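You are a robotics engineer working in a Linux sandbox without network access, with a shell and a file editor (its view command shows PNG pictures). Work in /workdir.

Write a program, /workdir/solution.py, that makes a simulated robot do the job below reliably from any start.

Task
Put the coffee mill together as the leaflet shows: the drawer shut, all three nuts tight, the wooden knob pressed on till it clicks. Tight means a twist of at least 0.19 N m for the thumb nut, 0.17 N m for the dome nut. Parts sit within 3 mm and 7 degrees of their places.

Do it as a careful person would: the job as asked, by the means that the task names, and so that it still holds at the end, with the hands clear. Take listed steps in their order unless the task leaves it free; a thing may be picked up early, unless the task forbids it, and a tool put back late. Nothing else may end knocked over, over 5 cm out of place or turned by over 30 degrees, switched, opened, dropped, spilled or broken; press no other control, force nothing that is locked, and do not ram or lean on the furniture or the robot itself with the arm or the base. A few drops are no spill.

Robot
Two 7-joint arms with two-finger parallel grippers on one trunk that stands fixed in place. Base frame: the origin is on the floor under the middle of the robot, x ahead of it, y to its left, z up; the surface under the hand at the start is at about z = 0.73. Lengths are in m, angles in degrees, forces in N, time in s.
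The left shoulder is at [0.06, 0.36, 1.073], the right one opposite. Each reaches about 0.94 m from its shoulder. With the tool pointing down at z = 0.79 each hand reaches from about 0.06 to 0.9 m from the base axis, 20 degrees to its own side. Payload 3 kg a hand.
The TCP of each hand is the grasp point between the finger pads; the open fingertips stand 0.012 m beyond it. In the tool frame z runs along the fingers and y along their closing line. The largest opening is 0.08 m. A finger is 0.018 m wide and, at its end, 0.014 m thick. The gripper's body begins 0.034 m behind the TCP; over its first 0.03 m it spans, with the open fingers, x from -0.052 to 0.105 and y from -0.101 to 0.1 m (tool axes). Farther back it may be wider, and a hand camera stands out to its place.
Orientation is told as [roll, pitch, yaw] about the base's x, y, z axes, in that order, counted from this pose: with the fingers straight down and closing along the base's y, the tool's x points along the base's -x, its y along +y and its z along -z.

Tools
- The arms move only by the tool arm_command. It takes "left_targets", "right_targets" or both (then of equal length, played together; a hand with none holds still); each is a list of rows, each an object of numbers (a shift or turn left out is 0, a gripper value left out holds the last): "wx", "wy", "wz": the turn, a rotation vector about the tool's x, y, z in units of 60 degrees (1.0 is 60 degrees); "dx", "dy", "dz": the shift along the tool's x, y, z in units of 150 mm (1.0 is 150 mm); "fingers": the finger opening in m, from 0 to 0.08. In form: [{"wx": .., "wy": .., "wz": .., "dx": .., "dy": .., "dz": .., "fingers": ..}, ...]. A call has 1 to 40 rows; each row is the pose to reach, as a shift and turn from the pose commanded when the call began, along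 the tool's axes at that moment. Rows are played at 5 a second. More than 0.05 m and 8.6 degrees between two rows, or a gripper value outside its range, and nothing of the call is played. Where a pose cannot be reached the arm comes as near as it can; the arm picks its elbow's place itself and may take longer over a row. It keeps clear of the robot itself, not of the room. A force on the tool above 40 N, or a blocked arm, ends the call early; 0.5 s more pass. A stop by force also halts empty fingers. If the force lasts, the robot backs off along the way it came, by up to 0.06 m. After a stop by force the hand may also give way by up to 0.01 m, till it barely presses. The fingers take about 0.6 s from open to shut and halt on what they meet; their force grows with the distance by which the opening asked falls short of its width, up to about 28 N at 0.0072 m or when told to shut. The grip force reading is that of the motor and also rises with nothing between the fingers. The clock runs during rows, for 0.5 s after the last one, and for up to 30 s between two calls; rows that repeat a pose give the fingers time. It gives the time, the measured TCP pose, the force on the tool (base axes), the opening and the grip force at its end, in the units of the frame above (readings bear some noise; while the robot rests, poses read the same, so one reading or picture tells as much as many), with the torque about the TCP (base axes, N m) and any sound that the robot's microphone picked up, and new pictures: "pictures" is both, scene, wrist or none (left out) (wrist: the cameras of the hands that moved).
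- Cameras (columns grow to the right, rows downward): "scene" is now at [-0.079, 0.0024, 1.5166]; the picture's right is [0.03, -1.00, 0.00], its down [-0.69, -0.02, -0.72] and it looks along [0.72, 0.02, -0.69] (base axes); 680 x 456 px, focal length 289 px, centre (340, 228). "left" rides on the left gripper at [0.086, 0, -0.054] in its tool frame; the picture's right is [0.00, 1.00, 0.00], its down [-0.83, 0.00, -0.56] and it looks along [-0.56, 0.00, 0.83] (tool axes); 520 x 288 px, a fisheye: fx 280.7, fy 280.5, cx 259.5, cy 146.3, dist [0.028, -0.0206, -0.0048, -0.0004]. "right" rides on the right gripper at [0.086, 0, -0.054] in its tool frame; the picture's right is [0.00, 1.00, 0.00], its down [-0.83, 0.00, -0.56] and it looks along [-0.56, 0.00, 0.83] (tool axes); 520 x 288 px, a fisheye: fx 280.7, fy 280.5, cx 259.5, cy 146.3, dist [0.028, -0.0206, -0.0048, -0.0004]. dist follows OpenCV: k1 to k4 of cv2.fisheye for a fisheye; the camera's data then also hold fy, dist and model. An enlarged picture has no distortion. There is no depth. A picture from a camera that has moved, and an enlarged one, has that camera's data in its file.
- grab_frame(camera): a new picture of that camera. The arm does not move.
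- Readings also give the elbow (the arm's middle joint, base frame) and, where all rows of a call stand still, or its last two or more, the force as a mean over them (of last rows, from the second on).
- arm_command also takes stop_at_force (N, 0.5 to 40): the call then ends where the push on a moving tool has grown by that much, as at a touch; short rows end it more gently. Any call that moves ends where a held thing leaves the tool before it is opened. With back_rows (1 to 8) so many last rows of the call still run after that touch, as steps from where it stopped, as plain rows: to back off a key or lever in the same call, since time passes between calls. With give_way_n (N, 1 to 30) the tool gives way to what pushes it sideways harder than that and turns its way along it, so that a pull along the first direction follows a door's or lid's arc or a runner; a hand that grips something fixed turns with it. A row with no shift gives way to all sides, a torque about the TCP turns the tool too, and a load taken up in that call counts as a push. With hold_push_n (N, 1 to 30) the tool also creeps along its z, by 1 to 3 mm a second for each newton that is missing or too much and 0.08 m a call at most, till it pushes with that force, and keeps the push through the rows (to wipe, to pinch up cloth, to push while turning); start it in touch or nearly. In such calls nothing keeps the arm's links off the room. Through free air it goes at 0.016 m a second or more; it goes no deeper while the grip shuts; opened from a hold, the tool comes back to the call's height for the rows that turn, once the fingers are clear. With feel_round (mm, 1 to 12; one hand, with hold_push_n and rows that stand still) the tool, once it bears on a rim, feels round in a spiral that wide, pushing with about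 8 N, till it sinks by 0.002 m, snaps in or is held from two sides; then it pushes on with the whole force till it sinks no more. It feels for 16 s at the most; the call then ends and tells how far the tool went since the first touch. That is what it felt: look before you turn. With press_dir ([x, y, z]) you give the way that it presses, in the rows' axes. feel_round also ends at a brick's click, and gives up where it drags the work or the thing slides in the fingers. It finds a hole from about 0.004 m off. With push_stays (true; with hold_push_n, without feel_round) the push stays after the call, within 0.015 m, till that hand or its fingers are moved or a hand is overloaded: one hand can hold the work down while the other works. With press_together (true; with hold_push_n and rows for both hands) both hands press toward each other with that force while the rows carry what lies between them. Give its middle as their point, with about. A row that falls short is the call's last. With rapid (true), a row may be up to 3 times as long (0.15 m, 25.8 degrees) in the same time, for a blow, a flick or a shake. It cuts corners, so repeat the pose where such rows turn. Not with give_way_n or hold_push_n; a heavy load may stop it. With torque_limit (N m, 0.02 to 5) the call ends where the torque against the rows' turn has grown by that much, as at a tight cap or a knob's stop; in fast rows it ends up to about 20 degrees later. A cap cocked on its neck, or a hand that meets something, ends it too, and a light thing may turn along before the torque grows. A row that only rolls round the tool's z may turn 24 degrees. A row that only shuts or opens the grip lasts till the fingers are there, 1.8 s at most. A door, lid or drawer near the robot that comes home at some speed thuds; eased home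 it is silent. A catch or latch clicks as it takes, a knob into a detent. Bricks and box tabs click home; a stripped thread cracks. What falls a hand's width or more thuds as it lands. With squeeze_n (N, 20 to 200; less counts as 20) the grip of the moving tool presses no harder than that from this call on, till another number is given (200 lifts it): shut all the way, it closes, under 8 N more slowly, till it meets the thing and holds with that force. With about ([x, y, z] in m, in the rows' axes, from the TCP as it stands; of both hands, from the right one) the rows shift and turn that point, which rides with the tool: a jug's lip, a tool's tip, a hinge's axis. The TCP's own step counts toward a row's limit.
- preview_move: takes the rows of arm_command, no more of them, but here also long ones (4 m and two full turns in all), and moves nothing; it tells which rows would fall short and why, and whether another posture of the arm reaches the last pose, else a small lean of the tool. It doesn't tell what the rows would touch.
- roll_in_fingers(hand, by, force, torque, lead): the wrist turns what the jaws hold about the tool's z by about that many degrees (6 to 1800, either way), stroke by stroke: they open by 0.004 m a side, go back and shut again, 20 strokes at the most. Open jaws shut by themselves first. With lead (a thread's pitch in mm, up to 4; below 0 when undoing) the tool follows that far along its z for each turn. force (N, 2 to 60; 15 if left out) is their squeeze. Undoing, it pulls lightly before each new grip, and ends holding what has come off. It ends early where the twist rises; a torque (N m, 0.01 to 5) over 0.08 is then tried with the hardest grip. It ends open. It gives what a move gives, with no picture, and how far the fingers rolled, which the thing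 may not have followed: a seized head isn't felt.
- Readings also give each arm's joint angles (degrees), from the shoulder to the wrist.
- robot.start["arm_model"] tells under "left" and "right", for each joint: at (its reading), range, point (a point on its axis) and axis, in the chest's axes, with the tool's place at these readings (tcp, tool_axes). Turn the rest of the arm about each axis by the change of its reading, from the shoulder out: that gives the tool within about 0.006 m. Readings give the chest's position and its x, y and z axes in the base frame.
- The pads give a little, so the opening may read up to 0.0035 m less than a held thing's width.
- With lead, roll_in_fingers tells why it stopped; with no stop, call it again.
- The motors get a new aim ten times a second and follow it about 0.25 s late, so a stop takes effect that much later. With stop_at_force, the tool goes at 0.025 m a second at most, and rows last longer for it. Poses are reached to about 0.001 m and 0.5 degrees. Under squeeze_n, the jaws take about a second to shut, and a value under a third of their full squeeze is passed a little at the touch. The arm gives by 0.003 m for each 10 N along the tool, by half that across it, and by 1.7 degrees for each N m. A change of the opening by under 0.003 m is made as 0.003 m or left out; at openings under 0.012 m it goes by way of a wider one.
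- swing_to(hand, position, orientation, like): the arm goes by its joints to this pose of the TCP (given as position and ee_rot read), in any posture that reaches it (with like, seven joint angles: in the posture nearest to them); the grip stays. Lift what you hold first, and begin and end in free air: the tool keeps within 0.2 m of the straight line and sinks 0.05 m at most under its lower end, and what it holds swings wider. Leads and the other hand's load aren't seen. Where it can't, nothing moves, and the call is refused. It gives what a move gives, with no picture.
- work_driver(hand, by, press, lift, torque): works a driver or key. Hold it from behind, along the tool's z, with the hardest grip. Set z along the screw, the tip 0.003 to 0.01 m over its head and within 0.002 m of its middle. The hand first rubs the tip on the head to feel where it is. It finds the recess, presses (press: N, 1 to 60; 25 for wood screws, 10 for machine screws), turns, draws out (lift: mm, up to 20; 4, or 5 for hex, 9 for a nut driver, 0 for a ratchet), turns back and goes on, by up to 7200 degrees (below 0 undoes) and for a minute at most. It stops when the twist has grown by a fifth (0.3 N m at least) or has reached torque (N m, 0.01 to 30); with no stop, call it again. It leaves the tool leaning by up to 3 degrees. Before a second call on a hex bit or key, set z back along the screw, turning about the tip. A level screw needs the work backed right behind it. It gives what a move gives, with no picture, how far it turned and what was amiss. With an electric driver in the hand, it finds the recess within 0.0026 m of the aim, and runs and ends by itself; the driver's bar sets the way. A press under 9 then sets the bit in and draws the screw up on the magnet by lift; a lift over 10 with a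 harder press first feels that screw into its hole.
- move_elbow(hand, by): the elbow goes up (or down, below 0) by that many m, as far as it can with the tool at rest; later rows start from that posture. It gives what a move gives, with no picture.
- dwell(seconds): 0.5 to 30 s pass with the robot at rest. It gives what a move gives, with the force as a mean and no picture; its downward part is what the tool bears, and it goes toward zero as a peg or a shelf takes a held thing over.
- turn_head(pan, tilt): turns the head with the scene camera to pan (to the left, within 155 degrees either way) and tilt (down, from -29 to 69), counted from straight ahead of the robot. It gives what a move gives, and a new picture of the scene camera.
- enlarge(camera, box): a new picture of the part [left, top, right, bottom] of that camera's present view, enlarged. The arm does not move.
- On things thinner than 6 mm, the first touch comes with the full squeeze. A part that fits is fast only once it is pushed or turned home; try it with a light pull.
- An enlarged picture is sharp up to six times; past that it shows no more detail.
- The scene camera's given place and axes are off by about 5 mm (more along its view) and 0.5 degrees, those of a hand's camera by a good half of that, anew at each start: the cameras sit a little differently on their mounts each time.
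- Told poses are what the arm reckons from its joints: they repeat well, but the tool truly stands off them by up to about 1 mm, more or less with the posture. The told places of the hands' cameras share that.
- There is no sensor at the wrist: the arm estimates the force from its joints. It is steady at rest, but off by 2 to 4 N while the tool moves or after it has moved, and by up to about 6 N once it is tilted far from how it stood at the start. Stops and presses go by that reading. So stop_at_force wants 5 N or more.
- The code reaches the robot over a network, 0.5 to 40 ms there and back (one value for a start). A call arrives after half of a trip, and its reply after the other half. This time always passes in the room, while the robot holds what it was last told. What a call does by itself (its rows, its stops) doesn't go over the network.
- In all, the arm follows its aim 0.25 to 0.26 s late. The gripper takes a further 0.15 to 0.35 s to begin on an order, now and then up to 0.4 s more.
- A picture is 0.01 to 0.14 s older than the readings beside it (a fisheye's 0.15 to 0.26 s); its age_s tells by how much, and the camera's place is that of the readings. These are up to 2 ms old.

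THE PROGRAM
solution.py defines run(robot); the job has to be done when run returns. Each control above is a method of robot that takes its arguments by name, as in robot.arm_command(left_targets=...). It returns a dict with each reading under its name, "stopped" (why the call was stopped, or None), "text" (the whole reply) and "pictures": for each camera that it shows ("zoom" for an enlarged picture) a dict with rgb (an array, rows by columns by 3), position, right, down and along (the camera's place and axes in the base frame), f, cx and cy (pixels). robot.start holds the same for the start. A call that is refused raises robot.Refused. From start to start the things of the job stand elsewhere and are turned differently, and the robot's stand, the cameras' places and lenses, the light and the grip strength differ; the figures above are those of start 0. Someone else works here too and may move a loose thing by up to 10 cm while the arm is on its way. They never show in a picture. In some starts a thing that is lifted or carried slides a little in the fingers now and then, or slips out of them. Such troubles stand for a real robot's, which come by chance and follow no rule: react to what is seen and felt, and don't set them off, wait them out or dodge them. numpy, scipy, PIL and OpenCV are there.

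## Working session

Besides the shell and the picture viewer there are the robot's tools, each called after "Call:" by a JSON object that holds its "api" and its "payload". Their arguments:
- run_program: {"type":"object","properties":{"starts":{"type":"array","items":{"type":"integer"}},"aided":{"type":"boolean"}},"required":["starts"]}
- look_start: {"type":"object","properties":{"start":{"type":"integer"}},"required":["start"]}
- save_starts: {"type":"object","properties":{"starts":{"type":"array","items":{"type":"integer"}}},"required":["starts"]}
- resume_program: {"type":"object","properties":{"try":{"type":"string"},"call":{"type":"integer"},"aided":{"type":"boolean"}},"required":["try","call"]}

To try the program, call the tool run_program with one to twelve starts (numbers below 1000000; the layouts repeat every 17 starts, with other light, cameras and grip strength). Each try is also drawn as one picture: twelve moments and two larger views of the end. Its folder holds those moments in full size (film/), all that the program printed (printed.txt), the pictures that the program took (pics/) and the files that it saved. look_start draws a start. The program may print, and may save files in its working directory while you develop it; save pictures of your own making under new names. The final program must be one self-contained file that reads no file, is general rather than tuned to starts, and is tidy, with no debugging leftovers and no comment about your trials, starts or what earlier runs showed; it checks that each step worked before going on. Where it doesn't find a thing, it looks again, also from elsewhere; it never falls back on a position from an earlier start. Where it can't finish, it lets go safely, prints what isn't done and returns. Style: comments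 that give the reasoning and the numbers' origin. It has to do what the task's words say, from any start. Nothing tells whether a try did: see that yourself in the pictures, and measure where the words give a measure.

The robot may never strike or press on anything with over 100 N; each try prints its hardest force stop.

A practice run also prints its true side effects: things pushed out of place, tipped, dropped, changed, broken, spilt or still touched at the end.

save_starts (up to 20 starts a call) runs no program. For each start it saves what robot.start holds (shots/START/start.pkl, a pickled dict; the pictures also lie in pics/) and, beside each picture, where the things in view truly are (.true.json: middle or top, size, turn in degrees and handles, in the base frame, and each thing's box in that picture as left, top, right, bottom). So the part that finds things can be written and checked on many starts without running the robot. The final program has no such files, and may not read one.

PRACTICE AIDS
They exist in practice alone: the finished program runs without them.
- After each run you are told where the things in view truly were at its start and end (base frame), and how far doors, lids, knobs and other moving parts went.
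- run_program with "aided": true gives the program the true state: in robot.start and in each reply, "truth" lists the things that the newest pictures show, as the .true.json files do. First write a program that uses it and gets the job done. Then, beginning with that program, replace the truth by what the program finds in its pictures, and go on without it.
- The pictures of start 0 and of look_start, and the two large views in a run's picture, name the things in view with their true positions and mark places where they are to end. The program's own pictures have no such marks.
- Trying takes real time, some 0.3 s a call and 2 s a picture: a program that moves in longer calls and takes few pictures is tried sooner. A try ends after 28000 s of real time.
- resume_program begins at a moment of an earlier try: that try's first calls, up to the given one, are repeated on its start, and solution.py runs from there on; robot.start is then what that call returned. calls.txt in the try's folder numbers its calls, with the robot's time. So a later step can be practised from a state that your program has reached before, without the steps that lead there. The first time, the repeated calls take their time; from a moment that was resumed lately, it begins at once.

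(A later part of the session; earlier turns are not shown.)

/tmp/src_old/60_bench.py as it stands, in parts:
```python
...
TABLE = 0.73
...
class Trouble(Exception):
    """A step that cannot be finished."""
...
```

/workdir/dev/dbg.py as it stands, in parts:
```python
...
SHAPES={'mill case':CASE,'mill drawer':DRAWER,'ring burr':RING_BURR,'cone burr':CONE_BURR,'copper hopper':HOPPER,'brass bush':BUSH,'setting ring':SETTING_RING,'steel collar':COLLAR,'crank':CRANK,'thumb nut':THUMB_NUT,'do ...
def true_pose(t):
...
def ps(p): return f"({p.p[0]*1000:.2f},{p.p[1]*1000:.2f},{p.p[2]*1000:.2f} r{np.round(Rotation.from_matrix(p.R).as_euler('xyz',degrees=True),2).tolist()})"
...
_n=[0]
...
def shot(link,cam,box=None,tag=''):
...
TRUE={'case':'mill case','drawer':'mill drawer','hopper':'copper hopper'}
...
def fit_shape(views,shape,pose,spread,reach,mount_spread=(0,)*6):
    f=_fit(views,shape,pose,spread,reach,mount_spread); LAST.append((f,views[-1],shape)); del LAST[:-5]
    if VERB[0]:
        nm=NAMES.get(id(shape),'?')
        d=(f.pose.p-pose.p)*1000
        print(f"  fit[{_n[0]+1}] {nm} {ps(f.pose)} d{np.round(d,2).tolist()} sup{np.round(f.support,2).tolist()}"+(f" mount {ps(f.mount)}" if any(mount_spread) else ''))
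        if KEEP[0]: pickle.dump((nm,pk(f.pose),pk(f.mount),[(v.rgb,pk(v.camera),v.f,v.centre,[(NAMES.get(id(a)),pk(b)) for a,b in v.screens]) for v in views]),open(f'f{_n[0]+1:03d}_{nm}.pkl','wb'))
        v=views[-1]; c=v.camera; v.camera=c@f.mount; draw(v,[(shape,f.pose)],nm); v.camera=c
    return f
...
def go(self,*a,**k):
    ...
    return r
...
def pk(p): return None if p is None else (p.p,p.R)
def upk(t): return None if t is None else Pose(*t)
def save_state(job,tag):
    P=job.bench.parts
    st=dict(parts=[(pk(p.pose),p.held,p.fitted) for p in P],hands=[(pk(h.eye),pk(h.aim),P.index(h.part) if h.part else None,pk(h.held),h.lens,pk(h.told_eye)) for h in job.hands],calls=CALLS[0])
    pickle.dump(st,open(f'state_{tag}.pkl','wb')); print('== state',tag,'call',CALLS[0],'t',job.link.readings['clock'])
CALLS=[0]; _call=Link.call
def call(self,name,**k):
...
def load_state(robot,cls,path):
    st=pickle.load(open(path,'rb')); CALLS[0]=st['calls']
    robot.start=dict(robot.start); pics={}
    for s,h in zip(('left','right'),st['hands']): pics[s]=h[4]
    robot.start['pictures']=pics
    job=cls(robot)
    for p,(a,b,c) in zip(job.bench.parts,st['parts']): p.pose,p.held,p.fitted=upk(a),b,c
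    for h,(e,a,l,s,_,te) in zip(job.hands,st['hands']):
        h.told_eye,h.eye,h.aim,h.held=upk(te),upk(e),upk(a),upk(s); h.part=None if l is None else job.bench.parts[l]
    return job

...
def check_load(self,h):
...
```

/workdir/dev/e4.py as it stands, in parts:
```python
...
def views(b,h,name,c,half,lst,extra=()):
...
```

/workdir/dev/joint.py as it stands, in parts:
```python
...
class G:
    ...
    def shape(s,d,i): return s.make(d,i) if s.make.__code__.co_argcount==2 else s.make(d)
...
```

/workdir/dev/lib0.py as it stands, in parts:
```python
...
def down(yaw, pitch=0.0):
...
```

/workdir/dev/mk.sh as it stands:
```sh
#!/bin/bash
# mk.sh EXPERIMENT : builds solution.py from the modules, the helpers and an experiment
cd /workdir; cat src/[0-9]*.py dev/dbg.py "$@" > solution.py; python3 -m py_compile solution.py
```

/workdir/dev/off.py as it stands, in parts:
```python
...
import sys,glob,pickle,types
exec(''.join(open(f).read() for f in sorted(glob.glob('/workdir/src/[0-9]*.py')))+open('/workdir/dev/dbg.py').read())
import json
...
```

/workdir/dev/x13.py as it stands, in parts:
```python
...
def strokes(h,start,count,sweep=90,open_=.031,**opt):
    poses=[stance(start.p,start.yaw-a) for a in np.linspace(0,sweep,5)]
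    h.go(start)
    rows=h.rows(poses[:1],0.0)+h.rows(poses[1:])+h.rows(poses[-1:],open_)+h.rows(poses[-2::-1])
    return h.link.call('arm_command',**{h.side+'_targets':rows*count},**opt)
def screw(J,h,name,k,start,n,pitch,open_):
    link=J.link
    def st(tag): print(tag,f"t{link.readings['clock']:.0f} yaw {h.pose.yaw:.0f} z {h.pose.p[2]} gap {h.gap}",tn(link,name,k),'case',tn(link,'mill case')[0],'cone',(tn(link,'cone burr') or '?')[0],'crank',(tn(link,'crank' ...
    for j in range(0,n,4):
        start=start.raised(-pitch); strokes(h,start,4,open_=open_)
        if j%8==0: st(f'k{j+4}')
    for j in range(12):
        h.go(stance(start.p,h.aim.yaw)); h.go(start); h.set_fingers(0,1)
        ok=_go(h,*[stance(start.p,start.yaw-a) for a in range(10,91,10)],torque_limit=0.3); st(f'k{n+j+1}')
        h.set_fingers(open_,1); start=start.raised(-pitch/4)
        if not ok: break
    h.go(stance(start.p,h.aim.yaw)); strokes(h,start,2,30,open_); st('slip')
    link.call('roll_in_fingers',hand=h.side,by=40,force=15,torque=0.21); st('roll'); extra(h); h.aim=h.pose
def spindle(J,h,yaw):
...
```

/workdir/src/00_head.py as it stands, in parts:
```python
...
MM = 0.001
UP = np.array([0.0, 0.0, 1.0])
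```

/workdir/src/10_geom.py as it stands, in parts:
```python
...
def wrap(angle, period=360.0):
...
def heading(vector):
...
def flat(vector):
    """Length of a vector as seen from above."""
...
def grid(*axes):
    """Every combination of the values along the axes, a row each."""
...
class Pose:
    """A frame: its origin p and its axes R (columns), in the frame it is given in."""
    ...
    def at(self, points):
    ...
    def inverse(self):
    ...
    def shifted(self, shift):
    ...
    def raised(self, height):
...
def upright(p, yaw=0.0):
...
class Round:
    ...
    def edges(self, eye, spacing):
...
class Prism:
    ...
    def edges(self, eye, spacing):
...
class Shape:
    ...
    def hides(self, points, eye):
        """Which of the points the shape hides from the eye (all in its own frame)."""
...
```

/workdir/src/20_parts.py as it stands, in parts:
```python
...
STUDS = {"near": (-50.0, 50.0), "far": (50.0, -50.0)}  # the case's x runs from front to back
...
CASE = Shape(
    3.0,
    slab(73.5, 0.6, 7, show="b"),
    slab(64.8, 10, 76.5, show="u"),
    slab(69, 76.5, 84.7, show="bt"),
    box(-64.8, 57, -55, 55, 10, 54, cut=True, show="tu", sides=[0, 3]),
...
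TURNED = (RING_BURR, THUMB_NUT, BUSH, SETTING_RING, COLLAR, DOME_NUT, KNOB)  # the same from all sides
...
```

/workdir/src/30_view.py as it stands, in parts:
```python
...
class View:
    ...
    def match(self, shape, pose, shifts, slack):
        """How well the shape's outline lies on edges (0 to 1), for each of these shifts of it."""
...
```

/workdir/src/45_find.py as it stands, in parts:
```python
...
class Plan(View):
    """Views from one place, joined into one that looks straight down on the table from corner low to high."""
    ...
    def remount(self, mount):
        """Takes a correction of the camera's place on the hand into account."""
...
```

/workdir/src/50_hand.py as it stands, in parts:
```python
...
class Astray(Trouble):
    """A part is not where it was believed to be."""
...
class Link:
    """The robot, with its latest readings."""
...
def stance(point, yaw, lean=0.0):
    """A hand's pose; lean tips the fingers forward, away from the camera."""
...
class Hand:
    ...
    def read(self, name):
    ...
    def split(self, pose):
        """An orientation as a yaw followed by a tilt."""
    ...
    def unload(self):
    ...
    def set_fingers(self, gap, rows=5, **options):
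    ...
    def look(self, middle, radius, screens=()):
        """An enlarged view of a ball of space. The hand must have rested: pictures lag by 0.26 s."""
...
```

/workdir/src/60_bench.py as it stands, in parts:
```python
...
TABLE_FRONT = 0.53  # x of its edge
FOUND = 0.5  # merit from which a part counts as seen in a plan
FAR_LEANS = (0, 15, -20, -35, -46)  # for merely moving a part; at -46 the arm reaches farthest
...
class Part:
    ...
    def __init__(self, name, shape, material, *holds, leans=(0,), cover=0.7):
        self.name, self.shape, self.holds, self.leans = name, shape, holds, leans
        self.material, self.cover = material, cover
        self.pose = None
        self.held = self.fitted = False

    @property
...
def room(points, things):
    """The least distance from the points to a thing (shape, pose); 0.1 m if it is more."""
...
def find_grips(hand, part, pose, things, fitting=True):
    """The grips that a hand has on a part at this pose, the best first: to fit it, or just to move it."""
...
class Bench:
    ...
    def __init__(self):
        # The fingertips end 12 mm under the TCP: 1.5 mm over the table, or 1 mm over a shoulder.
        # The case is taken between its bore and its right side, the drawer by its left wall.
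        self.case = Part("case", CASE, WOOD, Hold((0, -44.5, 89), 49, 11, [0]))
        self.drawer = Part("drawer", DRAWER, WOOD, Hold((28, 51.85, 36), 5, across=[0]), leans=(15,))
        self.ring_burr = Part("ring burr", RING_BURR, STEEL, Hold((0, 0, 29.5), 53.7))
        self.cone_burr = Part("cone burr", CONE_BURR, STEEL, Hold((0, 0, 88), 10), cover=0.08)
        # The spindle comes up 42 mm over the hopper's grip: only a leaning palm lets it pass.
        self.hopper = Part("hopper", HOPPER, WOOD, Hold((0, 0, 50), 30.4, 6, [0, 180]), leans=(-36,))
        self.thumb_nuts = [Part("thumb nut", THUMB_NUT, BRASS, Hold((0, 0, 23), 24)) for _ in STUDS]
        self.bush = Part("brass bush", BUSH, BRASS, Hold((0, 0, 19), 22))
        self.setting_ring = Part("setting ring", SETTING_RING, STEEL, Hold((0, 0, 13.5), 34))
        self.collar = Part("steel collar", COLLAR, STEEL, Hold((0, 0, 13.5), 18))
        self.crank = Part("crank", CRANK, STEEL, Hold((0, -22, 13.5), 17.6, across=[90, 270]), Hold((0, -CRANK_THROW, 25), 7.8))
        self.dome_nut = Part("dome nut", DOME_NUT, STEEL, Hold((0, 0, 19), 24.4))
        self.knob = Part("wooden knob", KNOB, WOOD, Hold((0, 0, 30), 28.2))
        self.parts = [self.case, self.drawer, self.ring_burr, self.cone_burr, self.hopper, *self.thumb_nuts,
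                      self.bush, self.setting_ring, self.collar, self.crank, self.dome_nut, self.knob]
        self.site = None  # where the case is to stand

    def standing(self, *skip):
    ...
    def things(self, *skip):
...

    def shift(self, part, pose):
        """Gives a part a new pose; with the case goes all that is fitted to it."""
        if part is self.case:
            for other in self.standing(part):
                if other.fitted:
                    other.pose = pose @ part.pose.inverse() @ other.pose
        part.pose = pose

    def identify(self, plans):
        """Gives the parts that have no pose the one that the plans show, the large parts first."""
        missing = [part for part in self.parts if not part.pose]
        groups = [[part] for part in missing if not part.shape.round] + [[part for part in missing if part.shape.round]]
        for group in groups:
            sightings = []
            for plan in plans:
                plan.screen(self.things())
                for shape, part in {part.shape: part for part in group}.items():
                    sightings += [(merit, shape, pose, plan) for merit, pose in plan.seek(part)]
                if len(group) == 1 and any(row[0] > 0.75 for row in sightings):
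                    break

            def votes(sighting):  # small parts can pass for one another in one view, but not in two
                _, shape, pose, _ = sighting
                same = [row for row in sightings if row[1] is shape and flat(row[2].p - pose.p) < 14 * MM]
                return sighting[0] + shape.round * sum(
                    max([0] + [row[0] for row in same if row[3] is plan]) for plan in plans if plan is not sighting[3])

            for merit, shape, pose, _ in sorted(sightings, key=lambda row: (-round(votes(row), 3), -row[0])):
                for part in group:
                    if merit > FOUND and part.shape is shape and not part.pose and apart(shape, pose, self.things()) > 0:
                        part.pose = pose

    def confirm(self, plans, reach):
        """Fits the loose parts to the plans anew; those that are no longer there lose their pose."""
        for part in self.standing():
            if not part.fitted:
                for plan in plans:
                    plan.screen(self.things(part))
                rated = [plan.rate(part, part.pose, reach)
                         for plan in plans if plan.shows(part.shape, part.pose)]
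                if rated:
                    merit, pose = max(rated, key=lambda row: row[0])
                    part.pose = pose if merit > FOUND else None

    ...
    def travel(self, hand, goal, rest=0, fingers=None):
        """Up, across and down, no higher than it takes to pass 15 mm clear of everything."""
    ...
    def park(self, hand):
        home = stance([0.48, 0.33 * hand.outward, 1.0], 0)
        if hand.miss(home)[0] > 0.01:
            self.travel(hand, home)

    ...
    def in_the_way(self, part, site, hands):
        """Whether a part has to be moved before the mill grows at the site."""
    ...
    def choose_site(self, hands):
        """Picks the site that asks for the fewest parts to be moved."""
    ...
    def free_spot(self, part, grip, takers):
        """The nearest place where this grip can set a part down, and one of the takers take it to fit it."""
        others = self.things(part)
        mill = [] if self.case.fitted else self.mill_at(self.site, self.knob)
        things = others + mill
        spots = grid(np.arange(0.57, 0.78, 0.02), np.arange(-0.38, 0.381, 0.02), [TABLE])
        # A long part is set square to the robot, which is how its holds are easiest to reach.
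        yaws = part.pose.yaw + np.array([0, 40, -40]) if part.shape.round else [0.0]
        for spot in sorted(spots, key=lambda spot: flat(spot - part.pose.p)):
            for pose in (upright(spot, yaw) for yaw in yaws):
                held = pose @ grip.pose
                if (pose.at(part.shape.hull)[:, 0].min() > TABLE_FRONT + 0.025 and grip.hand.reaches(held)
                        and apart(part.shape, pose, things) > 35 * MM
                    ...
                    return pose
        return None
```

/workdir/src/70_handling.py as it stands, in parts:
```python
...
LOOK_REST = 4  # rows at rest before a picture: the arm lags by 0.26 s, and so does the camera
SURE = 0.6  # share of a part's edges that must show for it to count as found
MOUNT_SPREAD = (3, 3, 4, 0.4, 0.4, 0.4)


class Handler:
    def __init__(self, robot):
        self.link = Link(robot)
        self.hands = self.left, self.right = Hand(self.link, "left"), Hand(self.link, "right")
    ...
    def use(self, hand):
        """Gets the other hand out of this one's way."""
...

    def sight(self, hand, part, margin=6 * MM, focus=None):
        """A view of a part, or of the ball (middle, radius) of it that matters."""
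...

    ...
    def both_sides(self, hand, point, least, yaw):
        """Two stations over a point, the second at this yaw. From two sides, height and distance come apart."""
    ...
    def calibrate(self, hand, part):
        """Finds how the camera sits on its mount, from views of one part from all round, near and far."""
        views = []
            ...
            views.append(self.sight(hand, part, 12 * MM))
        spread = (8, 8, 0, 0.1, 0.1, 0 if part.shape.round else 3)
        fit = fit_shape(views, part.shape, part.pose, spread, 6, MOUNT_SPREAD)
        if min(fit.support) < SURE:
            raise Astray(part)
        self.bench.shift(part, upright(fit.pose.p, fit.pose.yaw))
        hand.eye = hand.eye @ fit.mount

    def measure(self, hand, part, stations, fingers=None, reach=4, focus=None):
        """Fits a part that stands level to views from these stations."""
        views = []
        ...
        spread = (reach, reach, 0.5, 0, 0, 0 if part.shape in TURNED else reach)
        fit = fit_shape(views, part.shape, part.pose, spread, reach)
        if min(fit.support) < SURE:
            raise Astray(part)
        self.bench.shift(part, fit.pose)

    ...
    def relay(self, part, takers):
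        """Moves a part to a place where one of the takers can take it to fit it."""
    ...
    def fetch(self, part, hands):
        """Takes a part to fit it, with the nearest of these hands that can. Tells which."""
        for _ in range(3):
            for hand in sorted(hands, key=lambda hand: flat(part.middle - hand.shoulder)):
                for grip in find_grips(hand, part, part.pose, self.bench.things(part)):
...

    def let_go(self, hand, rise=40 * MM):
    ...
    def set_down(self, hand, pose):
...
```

```bash
cd /workdir; cp -r src /tmp/src_bak1; python3 - <<'E'
s=open('/workdir/src/60_bench.py').read()
s=s.replace("FOUND = 0.5 ","FOUND = 0.4 ")
s=s.replace('''        self.pose = None
        self.held = self.fitted = False
''','''        self.base = self.place = None  # once it is in the mill, its place is counted from the case
        self.held = self.done = False

    @property
    def pose(self):
        return self.base.pose and self.base.pose @ self.place if self.base else self.place

    @pose.setter
    def pose(self, pose):
        self.place = self.base.pose.inverse() @ pose if self.base else pose

    def rest_on(self, base, pose):
        self.base = base
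        self.pose = pose
''')
a=s.index("    def shift(self"); b=s.index("    def identify(self")
s=s[:a]+s[b:]
s=s.replace("missing = [part for part in self.parts if not part.pose]","missing = [part for part in self.parts if not part.place]")
s=s.replace("            if not part.fitted:\n","            if not part.base:\n")
s=s.replace("mill = [] if self.case.fitted else","mill = [] if self.case.done else")
s=s.replace("across=[90, 270]","across=[90]")
s=s.replace('''        home = stance([0.48, 0.33 * hand.outward, 1.0], 0)
''','''        """Takes a hand to its own side; one with a load stays low over the table."""
        home = stance([0.48, 0.33 * hand.outward, 1.0], 0)
        if hand.part:
            home = Pose([0.62, 0.33 * hand.outward, TABLE + 0.1], hand.aim.R)
''')
open('/workdir/src/60_bench.py','w').write(s)
s=open('/workdir/src/70_handling.py').read()
s=s.replace("self.bench.shift(part, upright(fit.pose.p, fit.pose.yaw))\n        hand.eye = hand.eye @ fit.mount","part.pose, hand.eye = upright(fit.pose.p, fit.pose.yaw), hand.eye @ fit.mount\n        return fit.mount")
s=s.replace("self.bench.shift(part, fit.pose)","part.pose = fit.pose")
s=s.replace('''    def sight(self''','''    def scan(self, hand, x, y, z, yaw, lean):
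        """A plan of the hand's half of the table, from a station given as for the left hand."""
        side = hand.outward
        self.bench.travel(hand, stance([x, y * side, z], yaw * side, lean), rest=LOOK_REST, fingers=0.08)
        tiles = [hand.look(np.array([x, y * side, TABLE]), 0.145) for x, y in grid([0.63, 0.85], [0.1, 0.32])]
        middle, half = np.array([TABLE_FRONT + 0.22, 0.2 * side]), np.array([0.22, 0.23])
        return Plan(tiles, middle - half, middle + half)

    def survey(self):
        """Looks over the table with the empty hands, from more sides while a part is missing. Gives the plans."""
        plans = {hand: [] for hand in (self.right, self.left) if not hand.part}
        for stations in SURVEY:
            for hand in plans:
                if stations is not SURVEY[0] or any(part.done for part in self.bench.parts):
                    self.use(hand)
                plans[hand] += [self.scan(hand, *station) for station in stations]
            every = [plan for row in zip(*plans.values()) for plan in row]
            self.bench.confirm(every, 3)
            self.bench.identify(every)
            if all(part.place for part in self.bench.parts):
                break
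        return plans

    def sight(self''')
s=s.replace('''MOUNT_SPREAD = (3, 3, 4, 0.4, 0.4, 0.4)
''','''MOUNT_SPREAD = (3, 3, 4, 0.4, 0.4, 0.4)
# Stations (x, y, z, yaw, lean) from which a hand's camera sees its half of the table: from the front
# and from outside; then from over the middle and from further in, which shows what the mill hides.
SURVEY = (((0.65, 0.2, 1.05, 0, -10), (0.72, 0.26, 1.03, -70, -14)),
          ((0.72, 0.14, 1.05, 60, -14), (0.8, 0.2, 1.06, 0, -34)))
''')
s=s.replace('''        spread = (8, 8, 0, 0.1, 0.1, 0 if part.shape.round else 3)
        fit = fit_shape(views, part.shape, part.pose, spread, 6, MOUNT_SPREAD)''','''        spread = (8, 8, 0, 0.1, 0.1, 0 if part.shape.round else 3)
        fit = fit_shape(views, part.shape, views[0].settle(part.shape, part.pose, 12), spread, 6, MOUNT_SPREAD)''')
s=s.replace('''        fit = fit_shape(views, part.shape, part.pose, spread, reach)
''','''        start = views[0].settle(part.shape, part.pose, 2 * reach)
        fit = max((fit_shape(views, part.shape, pose, spread, within) for pose, within in ((start, 2), (part.pose, reach))),
                  key=lambda fit: sum(fit.support))
''')
s=s.replace('''        for _ in range(3):
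            for hand in sorted(hands''','''        for hand in hands:
            if hand.part is part:
                return hand
        if not part.pose:
            raise Astray(part)
        for _ in range(3):
            for hand in sorted(hands''')
open('/workdir/src/70_handling.py','w').write(s)
s=open('/workdir/src/30_view.py').read()
s+='''
    def settle(self, shape, pose, within):
        """The pose, shifted level by up to so many mm, at which the shape lies best on edges."""
        steps = np.arange(-within, within + 0.1) * MM
        shifts = grid(steps, steps, [0])
        return pose.shifted(shifts[self.match(shape, pose, shifts, 0.7 * MM).argmax()])
'''
open('/workdir/src/30_view.py','w').write(s)
E
cat > src/80_steps.py <<'E'


# ----------------------------------------------------------- the leaflet's steps
# Heights are in mm over the case's foot, as measured on the parts and on the finished mill.

RING_SEAT, CONE_SEAT, HOPPER_SEAT, NUT_SEAT, STUD_TIP = 69, 63, 85, 90, 101
BUSH_SEAT, SETTING_SEAT, COLLAR_SEAT, CRANK_SEAT, DOME_SEAT, SPINDLE_TIP = 127, 140, 148, 159, 167.3, 177
DRAWER_SEAT = (-65, 0, 10)
SEATED = 1.5 * MM  # half of what the task allows


class Job(Handler):
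    def seat(self, x, y, z, yaw=0):
        return self.bench.case.pose @ upright(np.array([x, y, z]) * MM, yaw)

    def on_spindle(self, z):
        return self.bench.cone_burr.pose.at(UP * (z - CONE_SEAT) * MM)

    def inspect(self, hand, part, seat, spread=(1, 1, 3, 0, 0, 0)):
        """Looks whether a part that was let go sits at its seat in the mill."""
        part.rest_on(self.bench.case, seat)
        fit = fit_shape([self.sight(hand, part)], part.shape, seat, spread, 2.5)
        if fit.support[0] < SURE or np.linalg.norm(fit.pose.p - seat.p) > 3 * MM:
            raise Trouble(f"the {part.name} does not sit in its place")

    def put(self, hand, locate, entry, point=(0, 0, 0)):
        """Lowers the held part onto the seat that `locate` measures; if it catches, measures again."""
        for _ in range(3):
            seat = locate()
            if self.lower(hand, seat, entry * MM, point) < SEATED:
                return seat
            hand.go((seat @ hand.held.inverse()).raised((entry + 8) * MM), stride=5 * MM)
        raise Trouble(f"the {hand.part.name} does not go down to its seat")

    def facing(self, hand, point, yaw):
        """The pose of the held round part at a point, with the hand at this yaw."""
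        return upright(point, yaw + hand.held.yaw)

    def get_ready(self):
        """Finds the parts, and how the two cameras sit on the hands."""
        bench = self.bench
        plans = self.survey()
        for hand, part in (self.left, bench.drawer), (self.right, bench.ring_burr):
            if not part.pose:
                raise Astray(part)
            if hand.eye is hand.told_eye:
                self.use(hand)
                mount = self.calibrate(hand, part)
                for plan in plans[hand]:
                    plan.remount(mount)
        bench.confirm(sum(plans.values(), []), 6)

    def place_case(self):
        bench, case = self.bench, self.bench.case
        for part in case, bench.drawer:
            if not part.pose:
                raise Astray(part)
        if not self.right.part:
            bench.choose_site(self.hands)
            for part in bench.standing(case, bench.drawer):
                if bench.in_the_way(part, bench.site, self.hands):
                    self.relay(part, self.hands)
            # There is seldom room to put the drawer aside, so the left hand keeps it meanwhile.
            self.fetch(bench.drawer, [self.left])
            grips = find_grips(self.right, case, case.pose, bench.things(case), fitting=False)
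            if not grips:
                raise Trouble("the case is out of reach")
            self.take(case, grips[0])
        self.set_down(self.right, bench.site)

    def fit_drawer(self):
        """The drawer has 0.6 mm of play a side, so it goes in with its left corner first."""
        bench, case, drawer = self.bench, self.bench.case, self.bench.drawer
        hand = self.left
        if not drawer.base:
            self.fetch(drawer, [hand])
            self.use(hand)

            def corner(x, y, yaw=0, z=12.5):  # the hand's pose that puts that corner here, 2.5 mm off the floor
                return self.seat(x, y, z, yaw) @ Pose([-114.1 * MM, -54.35 * MM, 0]) @ hand.held.inverse()

            self.measure(hand, case, [corner(54, 54, z=142), corner(4, 54, z=122)])
            bench.travel(hand, corner(-90, 52, -4), rest=LOOK_REST)
            self.check_load(hand)
            hand.go(corner(-69, 52, -4), stride=8 * MM, rest=1)
            for way in (-60.8, 52, -4), (-60.3, 56.2, -4), (-58, 56, -0.5), (-46, 54.35):
                hand.go(corner(*way), stride=3 * MM, stop_at_force=8)
            # The case slides at 3 N, less than the arm can feel, so the camera tells whether it caught.
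            hand.go(rest=LOOK_REST)
            fit = fit_shape([hand.look(self.seat(-65, 0, 50).p, 0.09)], CASE, case.pose, (4, 2, 0.5, 0, 0, 2), 4)
            if fit.support[0] < SURE or flat(fit.pose.p - case.pose.p) > 4 * MM:
                hand.go(corner(-90, 54.35), stride=8 * MM)
                raise Astray(case)
            hand.go(corner(4, 54.35), stride=5 * MM, stop_at_force=8)
            hand.go(corner(4, 54.35, z=10))
            drawer.rest_on(case, hand.unload().pose)
            hand.set_fingers(hand.opening, 4)
            hand.go(hand.aim @ Pose(0.04 * UP))

        def pusher(x):  # leaning fingertips on the drawer's knob, which stands 24.5 mm before its origin
            return self.seat(x, 0, 38) @ stance([0, 0, 0], 0, 25)

        hand.go(pusher(-160).raised(0.04), pusher(-160), fingers=0.0, rest=2)
        hand.go(pusher(-102), stride=5 * MM, stop_at_force=8)
        hand.go(pusher(-130), pusher(-130).raised(0.09), rest=LOOK_REST, fingers=0.08)
        drawer.pose = self.seat(*DRAWER_SEAT)
        self.measure(hand, case, [hand.aim])
        self.inspect(hand, drawer, self.seat(*DRAWER_SEAT), (3, 1, 1, 0, 0, 1))

    def sharpen_eyes(self):
        """The case is larger and plainer than the parts that the cameras were first set by."""
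        for hand in self.hands:
            self.use(hand)
            self.calibrate(hand, self.bench.case)

    def fit_burr(self, part, z, entry):
        hand, case = self.fetch(part, [self.right]), self.bench.case

        def locate():
            self.measure(hand, case, self.both_sides(hand, case.pose.p, TABLE + 0.15, 30))
            seat = self.facing(hand, self.seat(0, 0, z).p, 30)
            # The spindle's square lies square to the case, so that the crank can point to the right.
            return seat if part.shape in TURNED else upright(seat.p, seat.yaw + wrap(case.pose.yaw - seat.yaw, 90))

        seat = self.put(hand, locate, entry)
        self.let_go(hand)
        self.inspect(hand, part, seat)

    def fit_hopper(self):
        hopper, case = self.bench.hopper, self.bench.case
        hand = self.fetch(hopper, [self.left])

        def locate():
            seat = min((self.seat(0, 0, HOPPER_SEAT, yaw) for yaw in (45, 225)),
                       key=lambda seat: abs(wrap((seat @ hand.held.inverse()).yaw)))
            over, place = (seat @ hand.held.inverse()).raised(0.11), case.pose.inverse() @ seat
            self.measure(hand, case, [over @ Pose([0, aside, 0]) for aside in (0.09, -0.09, 0)])
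            return case.pose @ place

        seat = self.put(hand, locate, SPINDLE_TIP - HOPPER_SEAT)
        self.let_go(hand, 0.07)
        self.inspect(hand, hopper, seat, (2, 2, 2, 0, 0, 2))

    def strokes(self, hand, start, count, sweep=90):
        """Shuts, turns clockwise, opens and turns back, so many times. The arm's own roll takes too much room."""
        poses = [stance(start.p, start.yaw - angle) for angle in np.linspace(0, sweep, 5)]
        hand.go(stance(start.p, hand.aim.yaw), start)
        rows = hand.rows(poses[:1], 0.0) + hand.rows(poses[1:]) + hand.rows(poses[-1:], NUT_OPENING) + hand.rows(poses[-2::-1])
        if self.link.call("arm_command", **{hand.side + "_targets": rows * count})["stopped"]:
            hand.aim = hand.pose
            raise Trouble("the hand was stopped while it turned a nut")

    def screw_down(self, hand, start, turns, pitch, torque):
        """Runs a nut down and tightens it; `start` is the hand's pose at the head of each stroke, with the nut down."""
        for left in range(turns, 0, -1):
            self.strokes(hand, start.raised(left * pitch), 4)
        for _ in range(5):
            # The twist that the arm reads ripples by 0.15 N m, so 0.3 is the least that it can stop at.
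            for _ in range(6):
                hand.go(stance(start.p, hand.aim.yaw), start)
                hand.set_fingers(0.0, 1)
                free = hand.go(*(stance(start.p, start.yaw - angle) for angle in range(10, 91, 10)), torque_limit=0.3)
                hand.set_fingers(NUT_OPENING, 1)
                if not free:
                    break
            self.strokes(hand, start, 2, 30)  # the pads slip at about 0.36 N m
            reply = self.link.call("roll_in_fingers", hand=hand.side, by=40, force=15, torque=torque)
            hand.aim = hand.pose
            if "torque asked for" in (reply["stopped"] or ""):
                return
        raise Trouble("a nut does not come tight")

    def fit_thumb_nut(self, stud):
        bench, case = self.bench, self.bench.case
        hand = self.left if stud == "near" else self.right
        nut = bench.thumb_nuts[list(STUDS).index(stud)]
        # The strokes swing the hand 45 degrees either way from facing the spindle, clear of the hopper.
        yaw = case.pose.yaw + heading(-np.array(STUDS[stud])) + 45
        self.fetch(nut, [hand])

        def locate():
            tip = self.seat(*STUDS[stud], STUD_TIP).p
            self.measure(hand, case, self.both_sides(hand, tip, TABLE + 0.15, yaw), reach=3, focus=(tip, 0.04))
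            return self.facing(hand, self.seat(*STUDS[stud], NUT_SEAT).p, yaw)

        self.lower(hand, locate(), (STUD_TIP - NUT_SEAT) * MM)
        nut.rest_on(case, hand.unload().pose)
        hand.set_fingers(NUT_OPENING, 1)
        self.screw_down(hand, stance(self.seat(*STUDS[stud], NUT_SEAT + 23).p, yaw), 5, 1 * MM, 0.21)
        hand.go(hand.aim.raised(0.03), rest=LOOK_REST)
        self.measure(hand, case, [hand.aim], reach=3)
        self.inspect(hand, nut, self.seat(*STUDS[stud], NUT_SEAT))

    def find_spindle(self, hand, yaw):
        tip = self.on_spindle(SPINDLE_TIP)
        self.measure(hand, self.bench.cone_burr, self.both_sides(hand, tip, tip[2] + 0.03, yaw), reach=2,
                     focus=(tip - 15 * MM * UP, 25 * MM))

    def fit_on_spindle(self, part, z):
        hand = self.fetch(part, [self.right])

        def locate():
            self.find_spindle(hand, 30)
            return self.facing(hand, self.on_spindle(z), 30)

        seat = self.put(hand, locate, SPINDLE_TIP - z)
        self.let_go(hand)
        self.inspect(hand, part, seat)

    def fit_crank(self):
        bench = self.bench
        hand = self.fetch(bench.crank, [self.right])

        def locate():
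            self.find_spindle(hand, bench.case.pose.yaw + 90)
            yaw = bench.case.pose.yaw + wrap(bench.cone_burr.pose.yaw - bench.case.pose.yaw, 90)
            return upright(self.on_spindle(CRANK_SEAT), yaw)

        seat = self.put(hand, locate, SPINDLE_TIP - CRANK_SEAT)
        self.let_go(hand)
        self.inspect(hand, bench.crank, seat, (1, 1, 3, 1, 1, 3))

    def steps(self):
        """(what it does, the part that it finishes, how)"""
        bench = self.bench
        return [("finding the parts", None, self.get_ready),
                ("setting up the case", bench.case, self.place_case),
                ("shutting the drawer in the case", bench.drawer, self.fit_drawer),
                ("checking the cameras", None, self.sharpen_eyes),
                ("fitting the ring burr", bench.ring_burr, lambda: self.fit_burr(bench.ring_burr, RING_SEAT, 17)),
                ("fitting the cone burr", bench.cone_burr, lambda: self.fit_burr(bench.cone_burr, CONE_SEAT, 8)),
                ("fitting the hopper", bench.hopper, self.fit_hopper),
                ("tightening the near thumb nut", bench.thumb_nuts[0], lambda: self.fit_thumb_nut("near")),
                ("tightening the far thumb nut", bench.thumb_nuts[1], lambda: self.fit_thumb_nut("far")),
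                ("fitting the brass bush", bench.bush, lambda: self.fit_on_spindle(bench.bush, BUSH_SEAT)),
                ("fitting the setting ring", bench.setting_ring, lambda: self.fit_on_spindle(bench.setting_ring, SETTING_SEAT)),
                ("fitting the steel collar", bench.collar, lambda: self.fit_on_spindle(bench.collar, COLLAR_SEAT)),
                ("fitting the crank", bench.crank, self.fit_crank)]

    def recover(self, trouble):
        """Lifts the hands clear and, if a part has gone astray, looks for it."""
        for hand in self.hands:
            if not hand.part:
                hand.set_fingers(max(hand.gap, hand.opening), 3)
            hand.go(hand.aim.raised(30 * MM), stride=10 * MM)
        if isinstance(trouble, Astray):
            if not trouble.part.base:
                trouble.part.pose = None
            self.survey()

    def attempt(self, step):
        """Does a step, up to five times over."""
        for left in range(4, -1, -1):
            try:
                return step()
            except Trouble as trouble:
                if not left:
                    raise
                print(f"{trouble}; trying again")
                self.recover(trouble)
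E
sed -i 's/^SEATED = 1.5 \* MM.*/&\nNUT_OPENING = 31 * MM  # the nuts are 24 mm across/' src/80_steps.py
python3 - <<'E'
s=open('/workdir/dev/dbg.py').read()
a=s.index("def save_state"); b=s.index("CALLS=[0]")
s=s[:a]+'''def save_state(job,tag):
    P=job.bench.parts
    st=dict(parts=[(pk(p.place),p.held,p.base is not None,p.done) for p in P],hands=[(pk(h.eye),pk(h.aim),P.index(h.part) if h.part else None,pk(h.held),h.lens,pk(h.told_eye),h.opening) for h in job.hands],calls=CALLS[0],site=pk(job.bench.site))
    pickle.dump(st,open(f'state_{tag}.pkl','wb')); print('== state',tag,'call',CALLS[0],'t',job.link.readings['clock'],f'cpu {time.process_time():.0f}')
'''+s[b:]
s=s.replace("for p,(a,b,c) in zip(job.bench.parts,st['parts']): p.pose,p.held,p.fitted=upk(a),b,c","for p,(a,b,c,d) in zip(job.bench.parts,st['parts']): p.place,p.held,p.base,p.done=upk(a),b,job.bench.case if c else None,d\n    job.bench.site=upk(st['site'])")
s=s.replace("for h,(e,a,l,s,_,te) in","for h,(e,a,l,s,_,te,h.opening) in")
s=s.replace("    if VERB[0]:\n","    if VERB[0] and not isinstance(views[0],Plan):\n")
s+='''
TRUTH={}
def call(self,name,**k):
    CALLS[0]+=1; r=_call(self,name,**k)
    for nm in {t['name'] for t in r.get('truth',[])}: TRUTH[nm]=[t for t in r['truth'] if t['name']==nm]
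    for x in r['text'].split('\\n'):
        if x.startswith(('sound','heard')) or 'microphone' in x: print(f"  SOUND t{r.get('clock')} call {CALLS[0]}",x[:200])
    return r
Link.call=call
def tshort(*names):
    for n in names or TRUTH:
        for t in TRUTH.get(n,[]):
            if n in SHAPES: print('   T',n,t['centre'],'yaw',t['yaw']+90,'tilt',t['tilt'],t['foot_top_z'])
_lower=Handler.lower
def lower(self,hand,seat,*a,**k):
    r=_lower(self,hand,seat,*a,**k); print(f'  lowered {hand.part.name}: {r*1000:.2f} above, F',hand.read('contact_force')); return r
Handler.lower=lower
_take=Handler.take
def take(self,part,grip):
    print(f"  take {part.name} {grip.hand.side} t{self.link.readings['clock']:.0f}",ps(part.pose@grip.pose)); _take(self,part,grip); print('  taken gap',grip.hand.gap,grip.hand.read('grasp_force'))
Handler.take=take
_survey=Handler.survey
def survey(self):
    r=_survey(self); row=[]
    for p in self.bench.parts:
        T=TRUTH.get(TRUE.get(p.name,p.name))
        if not p.place: row.append(p.name+' MISSING')
        elif T and not p.base and not p.held:
            e=min(flat(true_pose(t).p-p.pose.p) for t in T)*1000
            if e>4: row.append(f'{p.name} {e:.0f}')
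    print(f"  survey t{self.link.readings['clock']:.0f}",row)
    for h in r:
        for pl in r[h]: _n[0]+=1; cv2.imwrite(f'v{_n[0]:03d}_plan.jpg',pl.rgb[...,::-1])
    return r
Handler.survey=survey
_recover=Job.recover
def recover(self,trouble):
    print(f"  RECOVER t{self.link.readings['clock']:.0f} call {CALLS[0]}"); shot(self.link,'scene',[200,130,500,330],'recover')
    if isinstance(trouble,Astray): tshort(TRUE.get(trouble.part.name,trouble.part.name))
    _recover(self,trouble)
Job.recover=recover
def play(J,first=0,last=99):
    import traceback
    for k,(name,part,step) in enumerate(J.steps()):
        if first<=k<=last:
            print(f'#{k} {name}')
            try: J.attempt(step)
            except Exception: print(traceback.format_exc()[-900:]); tshort(); shot(J.link,'scene',[200,130,500,330],'fail'); return False
            if part: part.done=True; tshort(TRUE.get(part.name,part.name),*(['mill case'] if part.base else []))
            save_state(J,str(k))
    return True
'''
open('/workdir/dev/dbg.py','w').write(s)
E
grep -n "sound\|click\|thud" runs/0*/printed.txt | head -5 | cut -c1-250; grep -n "sound\|click\|thud" runs/0*/calls.txt | head -5 | cut -c1-250
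cat > dev/x15.py <<'E'
def run(robot):
    KEEP[0]=0; play(Job(robot))
E
dev/mk.sh dev/x15.py
```

```text
(no output)
```

```bash
cd /workdir; python3 - <<'E'
s=open('/workdir/src/80_steps.py').read()
s=s.replace('''        bench.confirm(sum(plans.values(), []), 6)
''','''        bench.confirm(sum(plans.values(), []), 6)
        near, far = bench.thumb_nuts  # the right hand gets the one that stands nearer to it
        if near.place and far.place and near.place.p[1] < far.place.p[1]:
            near.place, far.place = far.place, near.place
''')
open('/workdir/src/80_steps.py','w').write(s)
s=open('/workdir/dev/dbg.py').read()
s=s.replace('''    for x in r['text'].split('\\n'):
        if x.startswith(('sound','heard')) or 'microphone' in x: print(f"  SOUND t{r.get('clock')} call {CALLS[0]}",x[:200])
''','''    for key in r:
        if not key.startswith(('left','right','chest','head','clock','truth','text','pictures','stopped','fingers rolled','strokes','arm_model')) and r[key]: print(f"  KEY t{r.get('clock')} call {CALLS[0]}",key,str(r[key])[:200])
''')
open('/workdir/dev/dbg.py','w').write(s)
E
dev/mk.sh dev/x15.py
```

```text
(no output)
```

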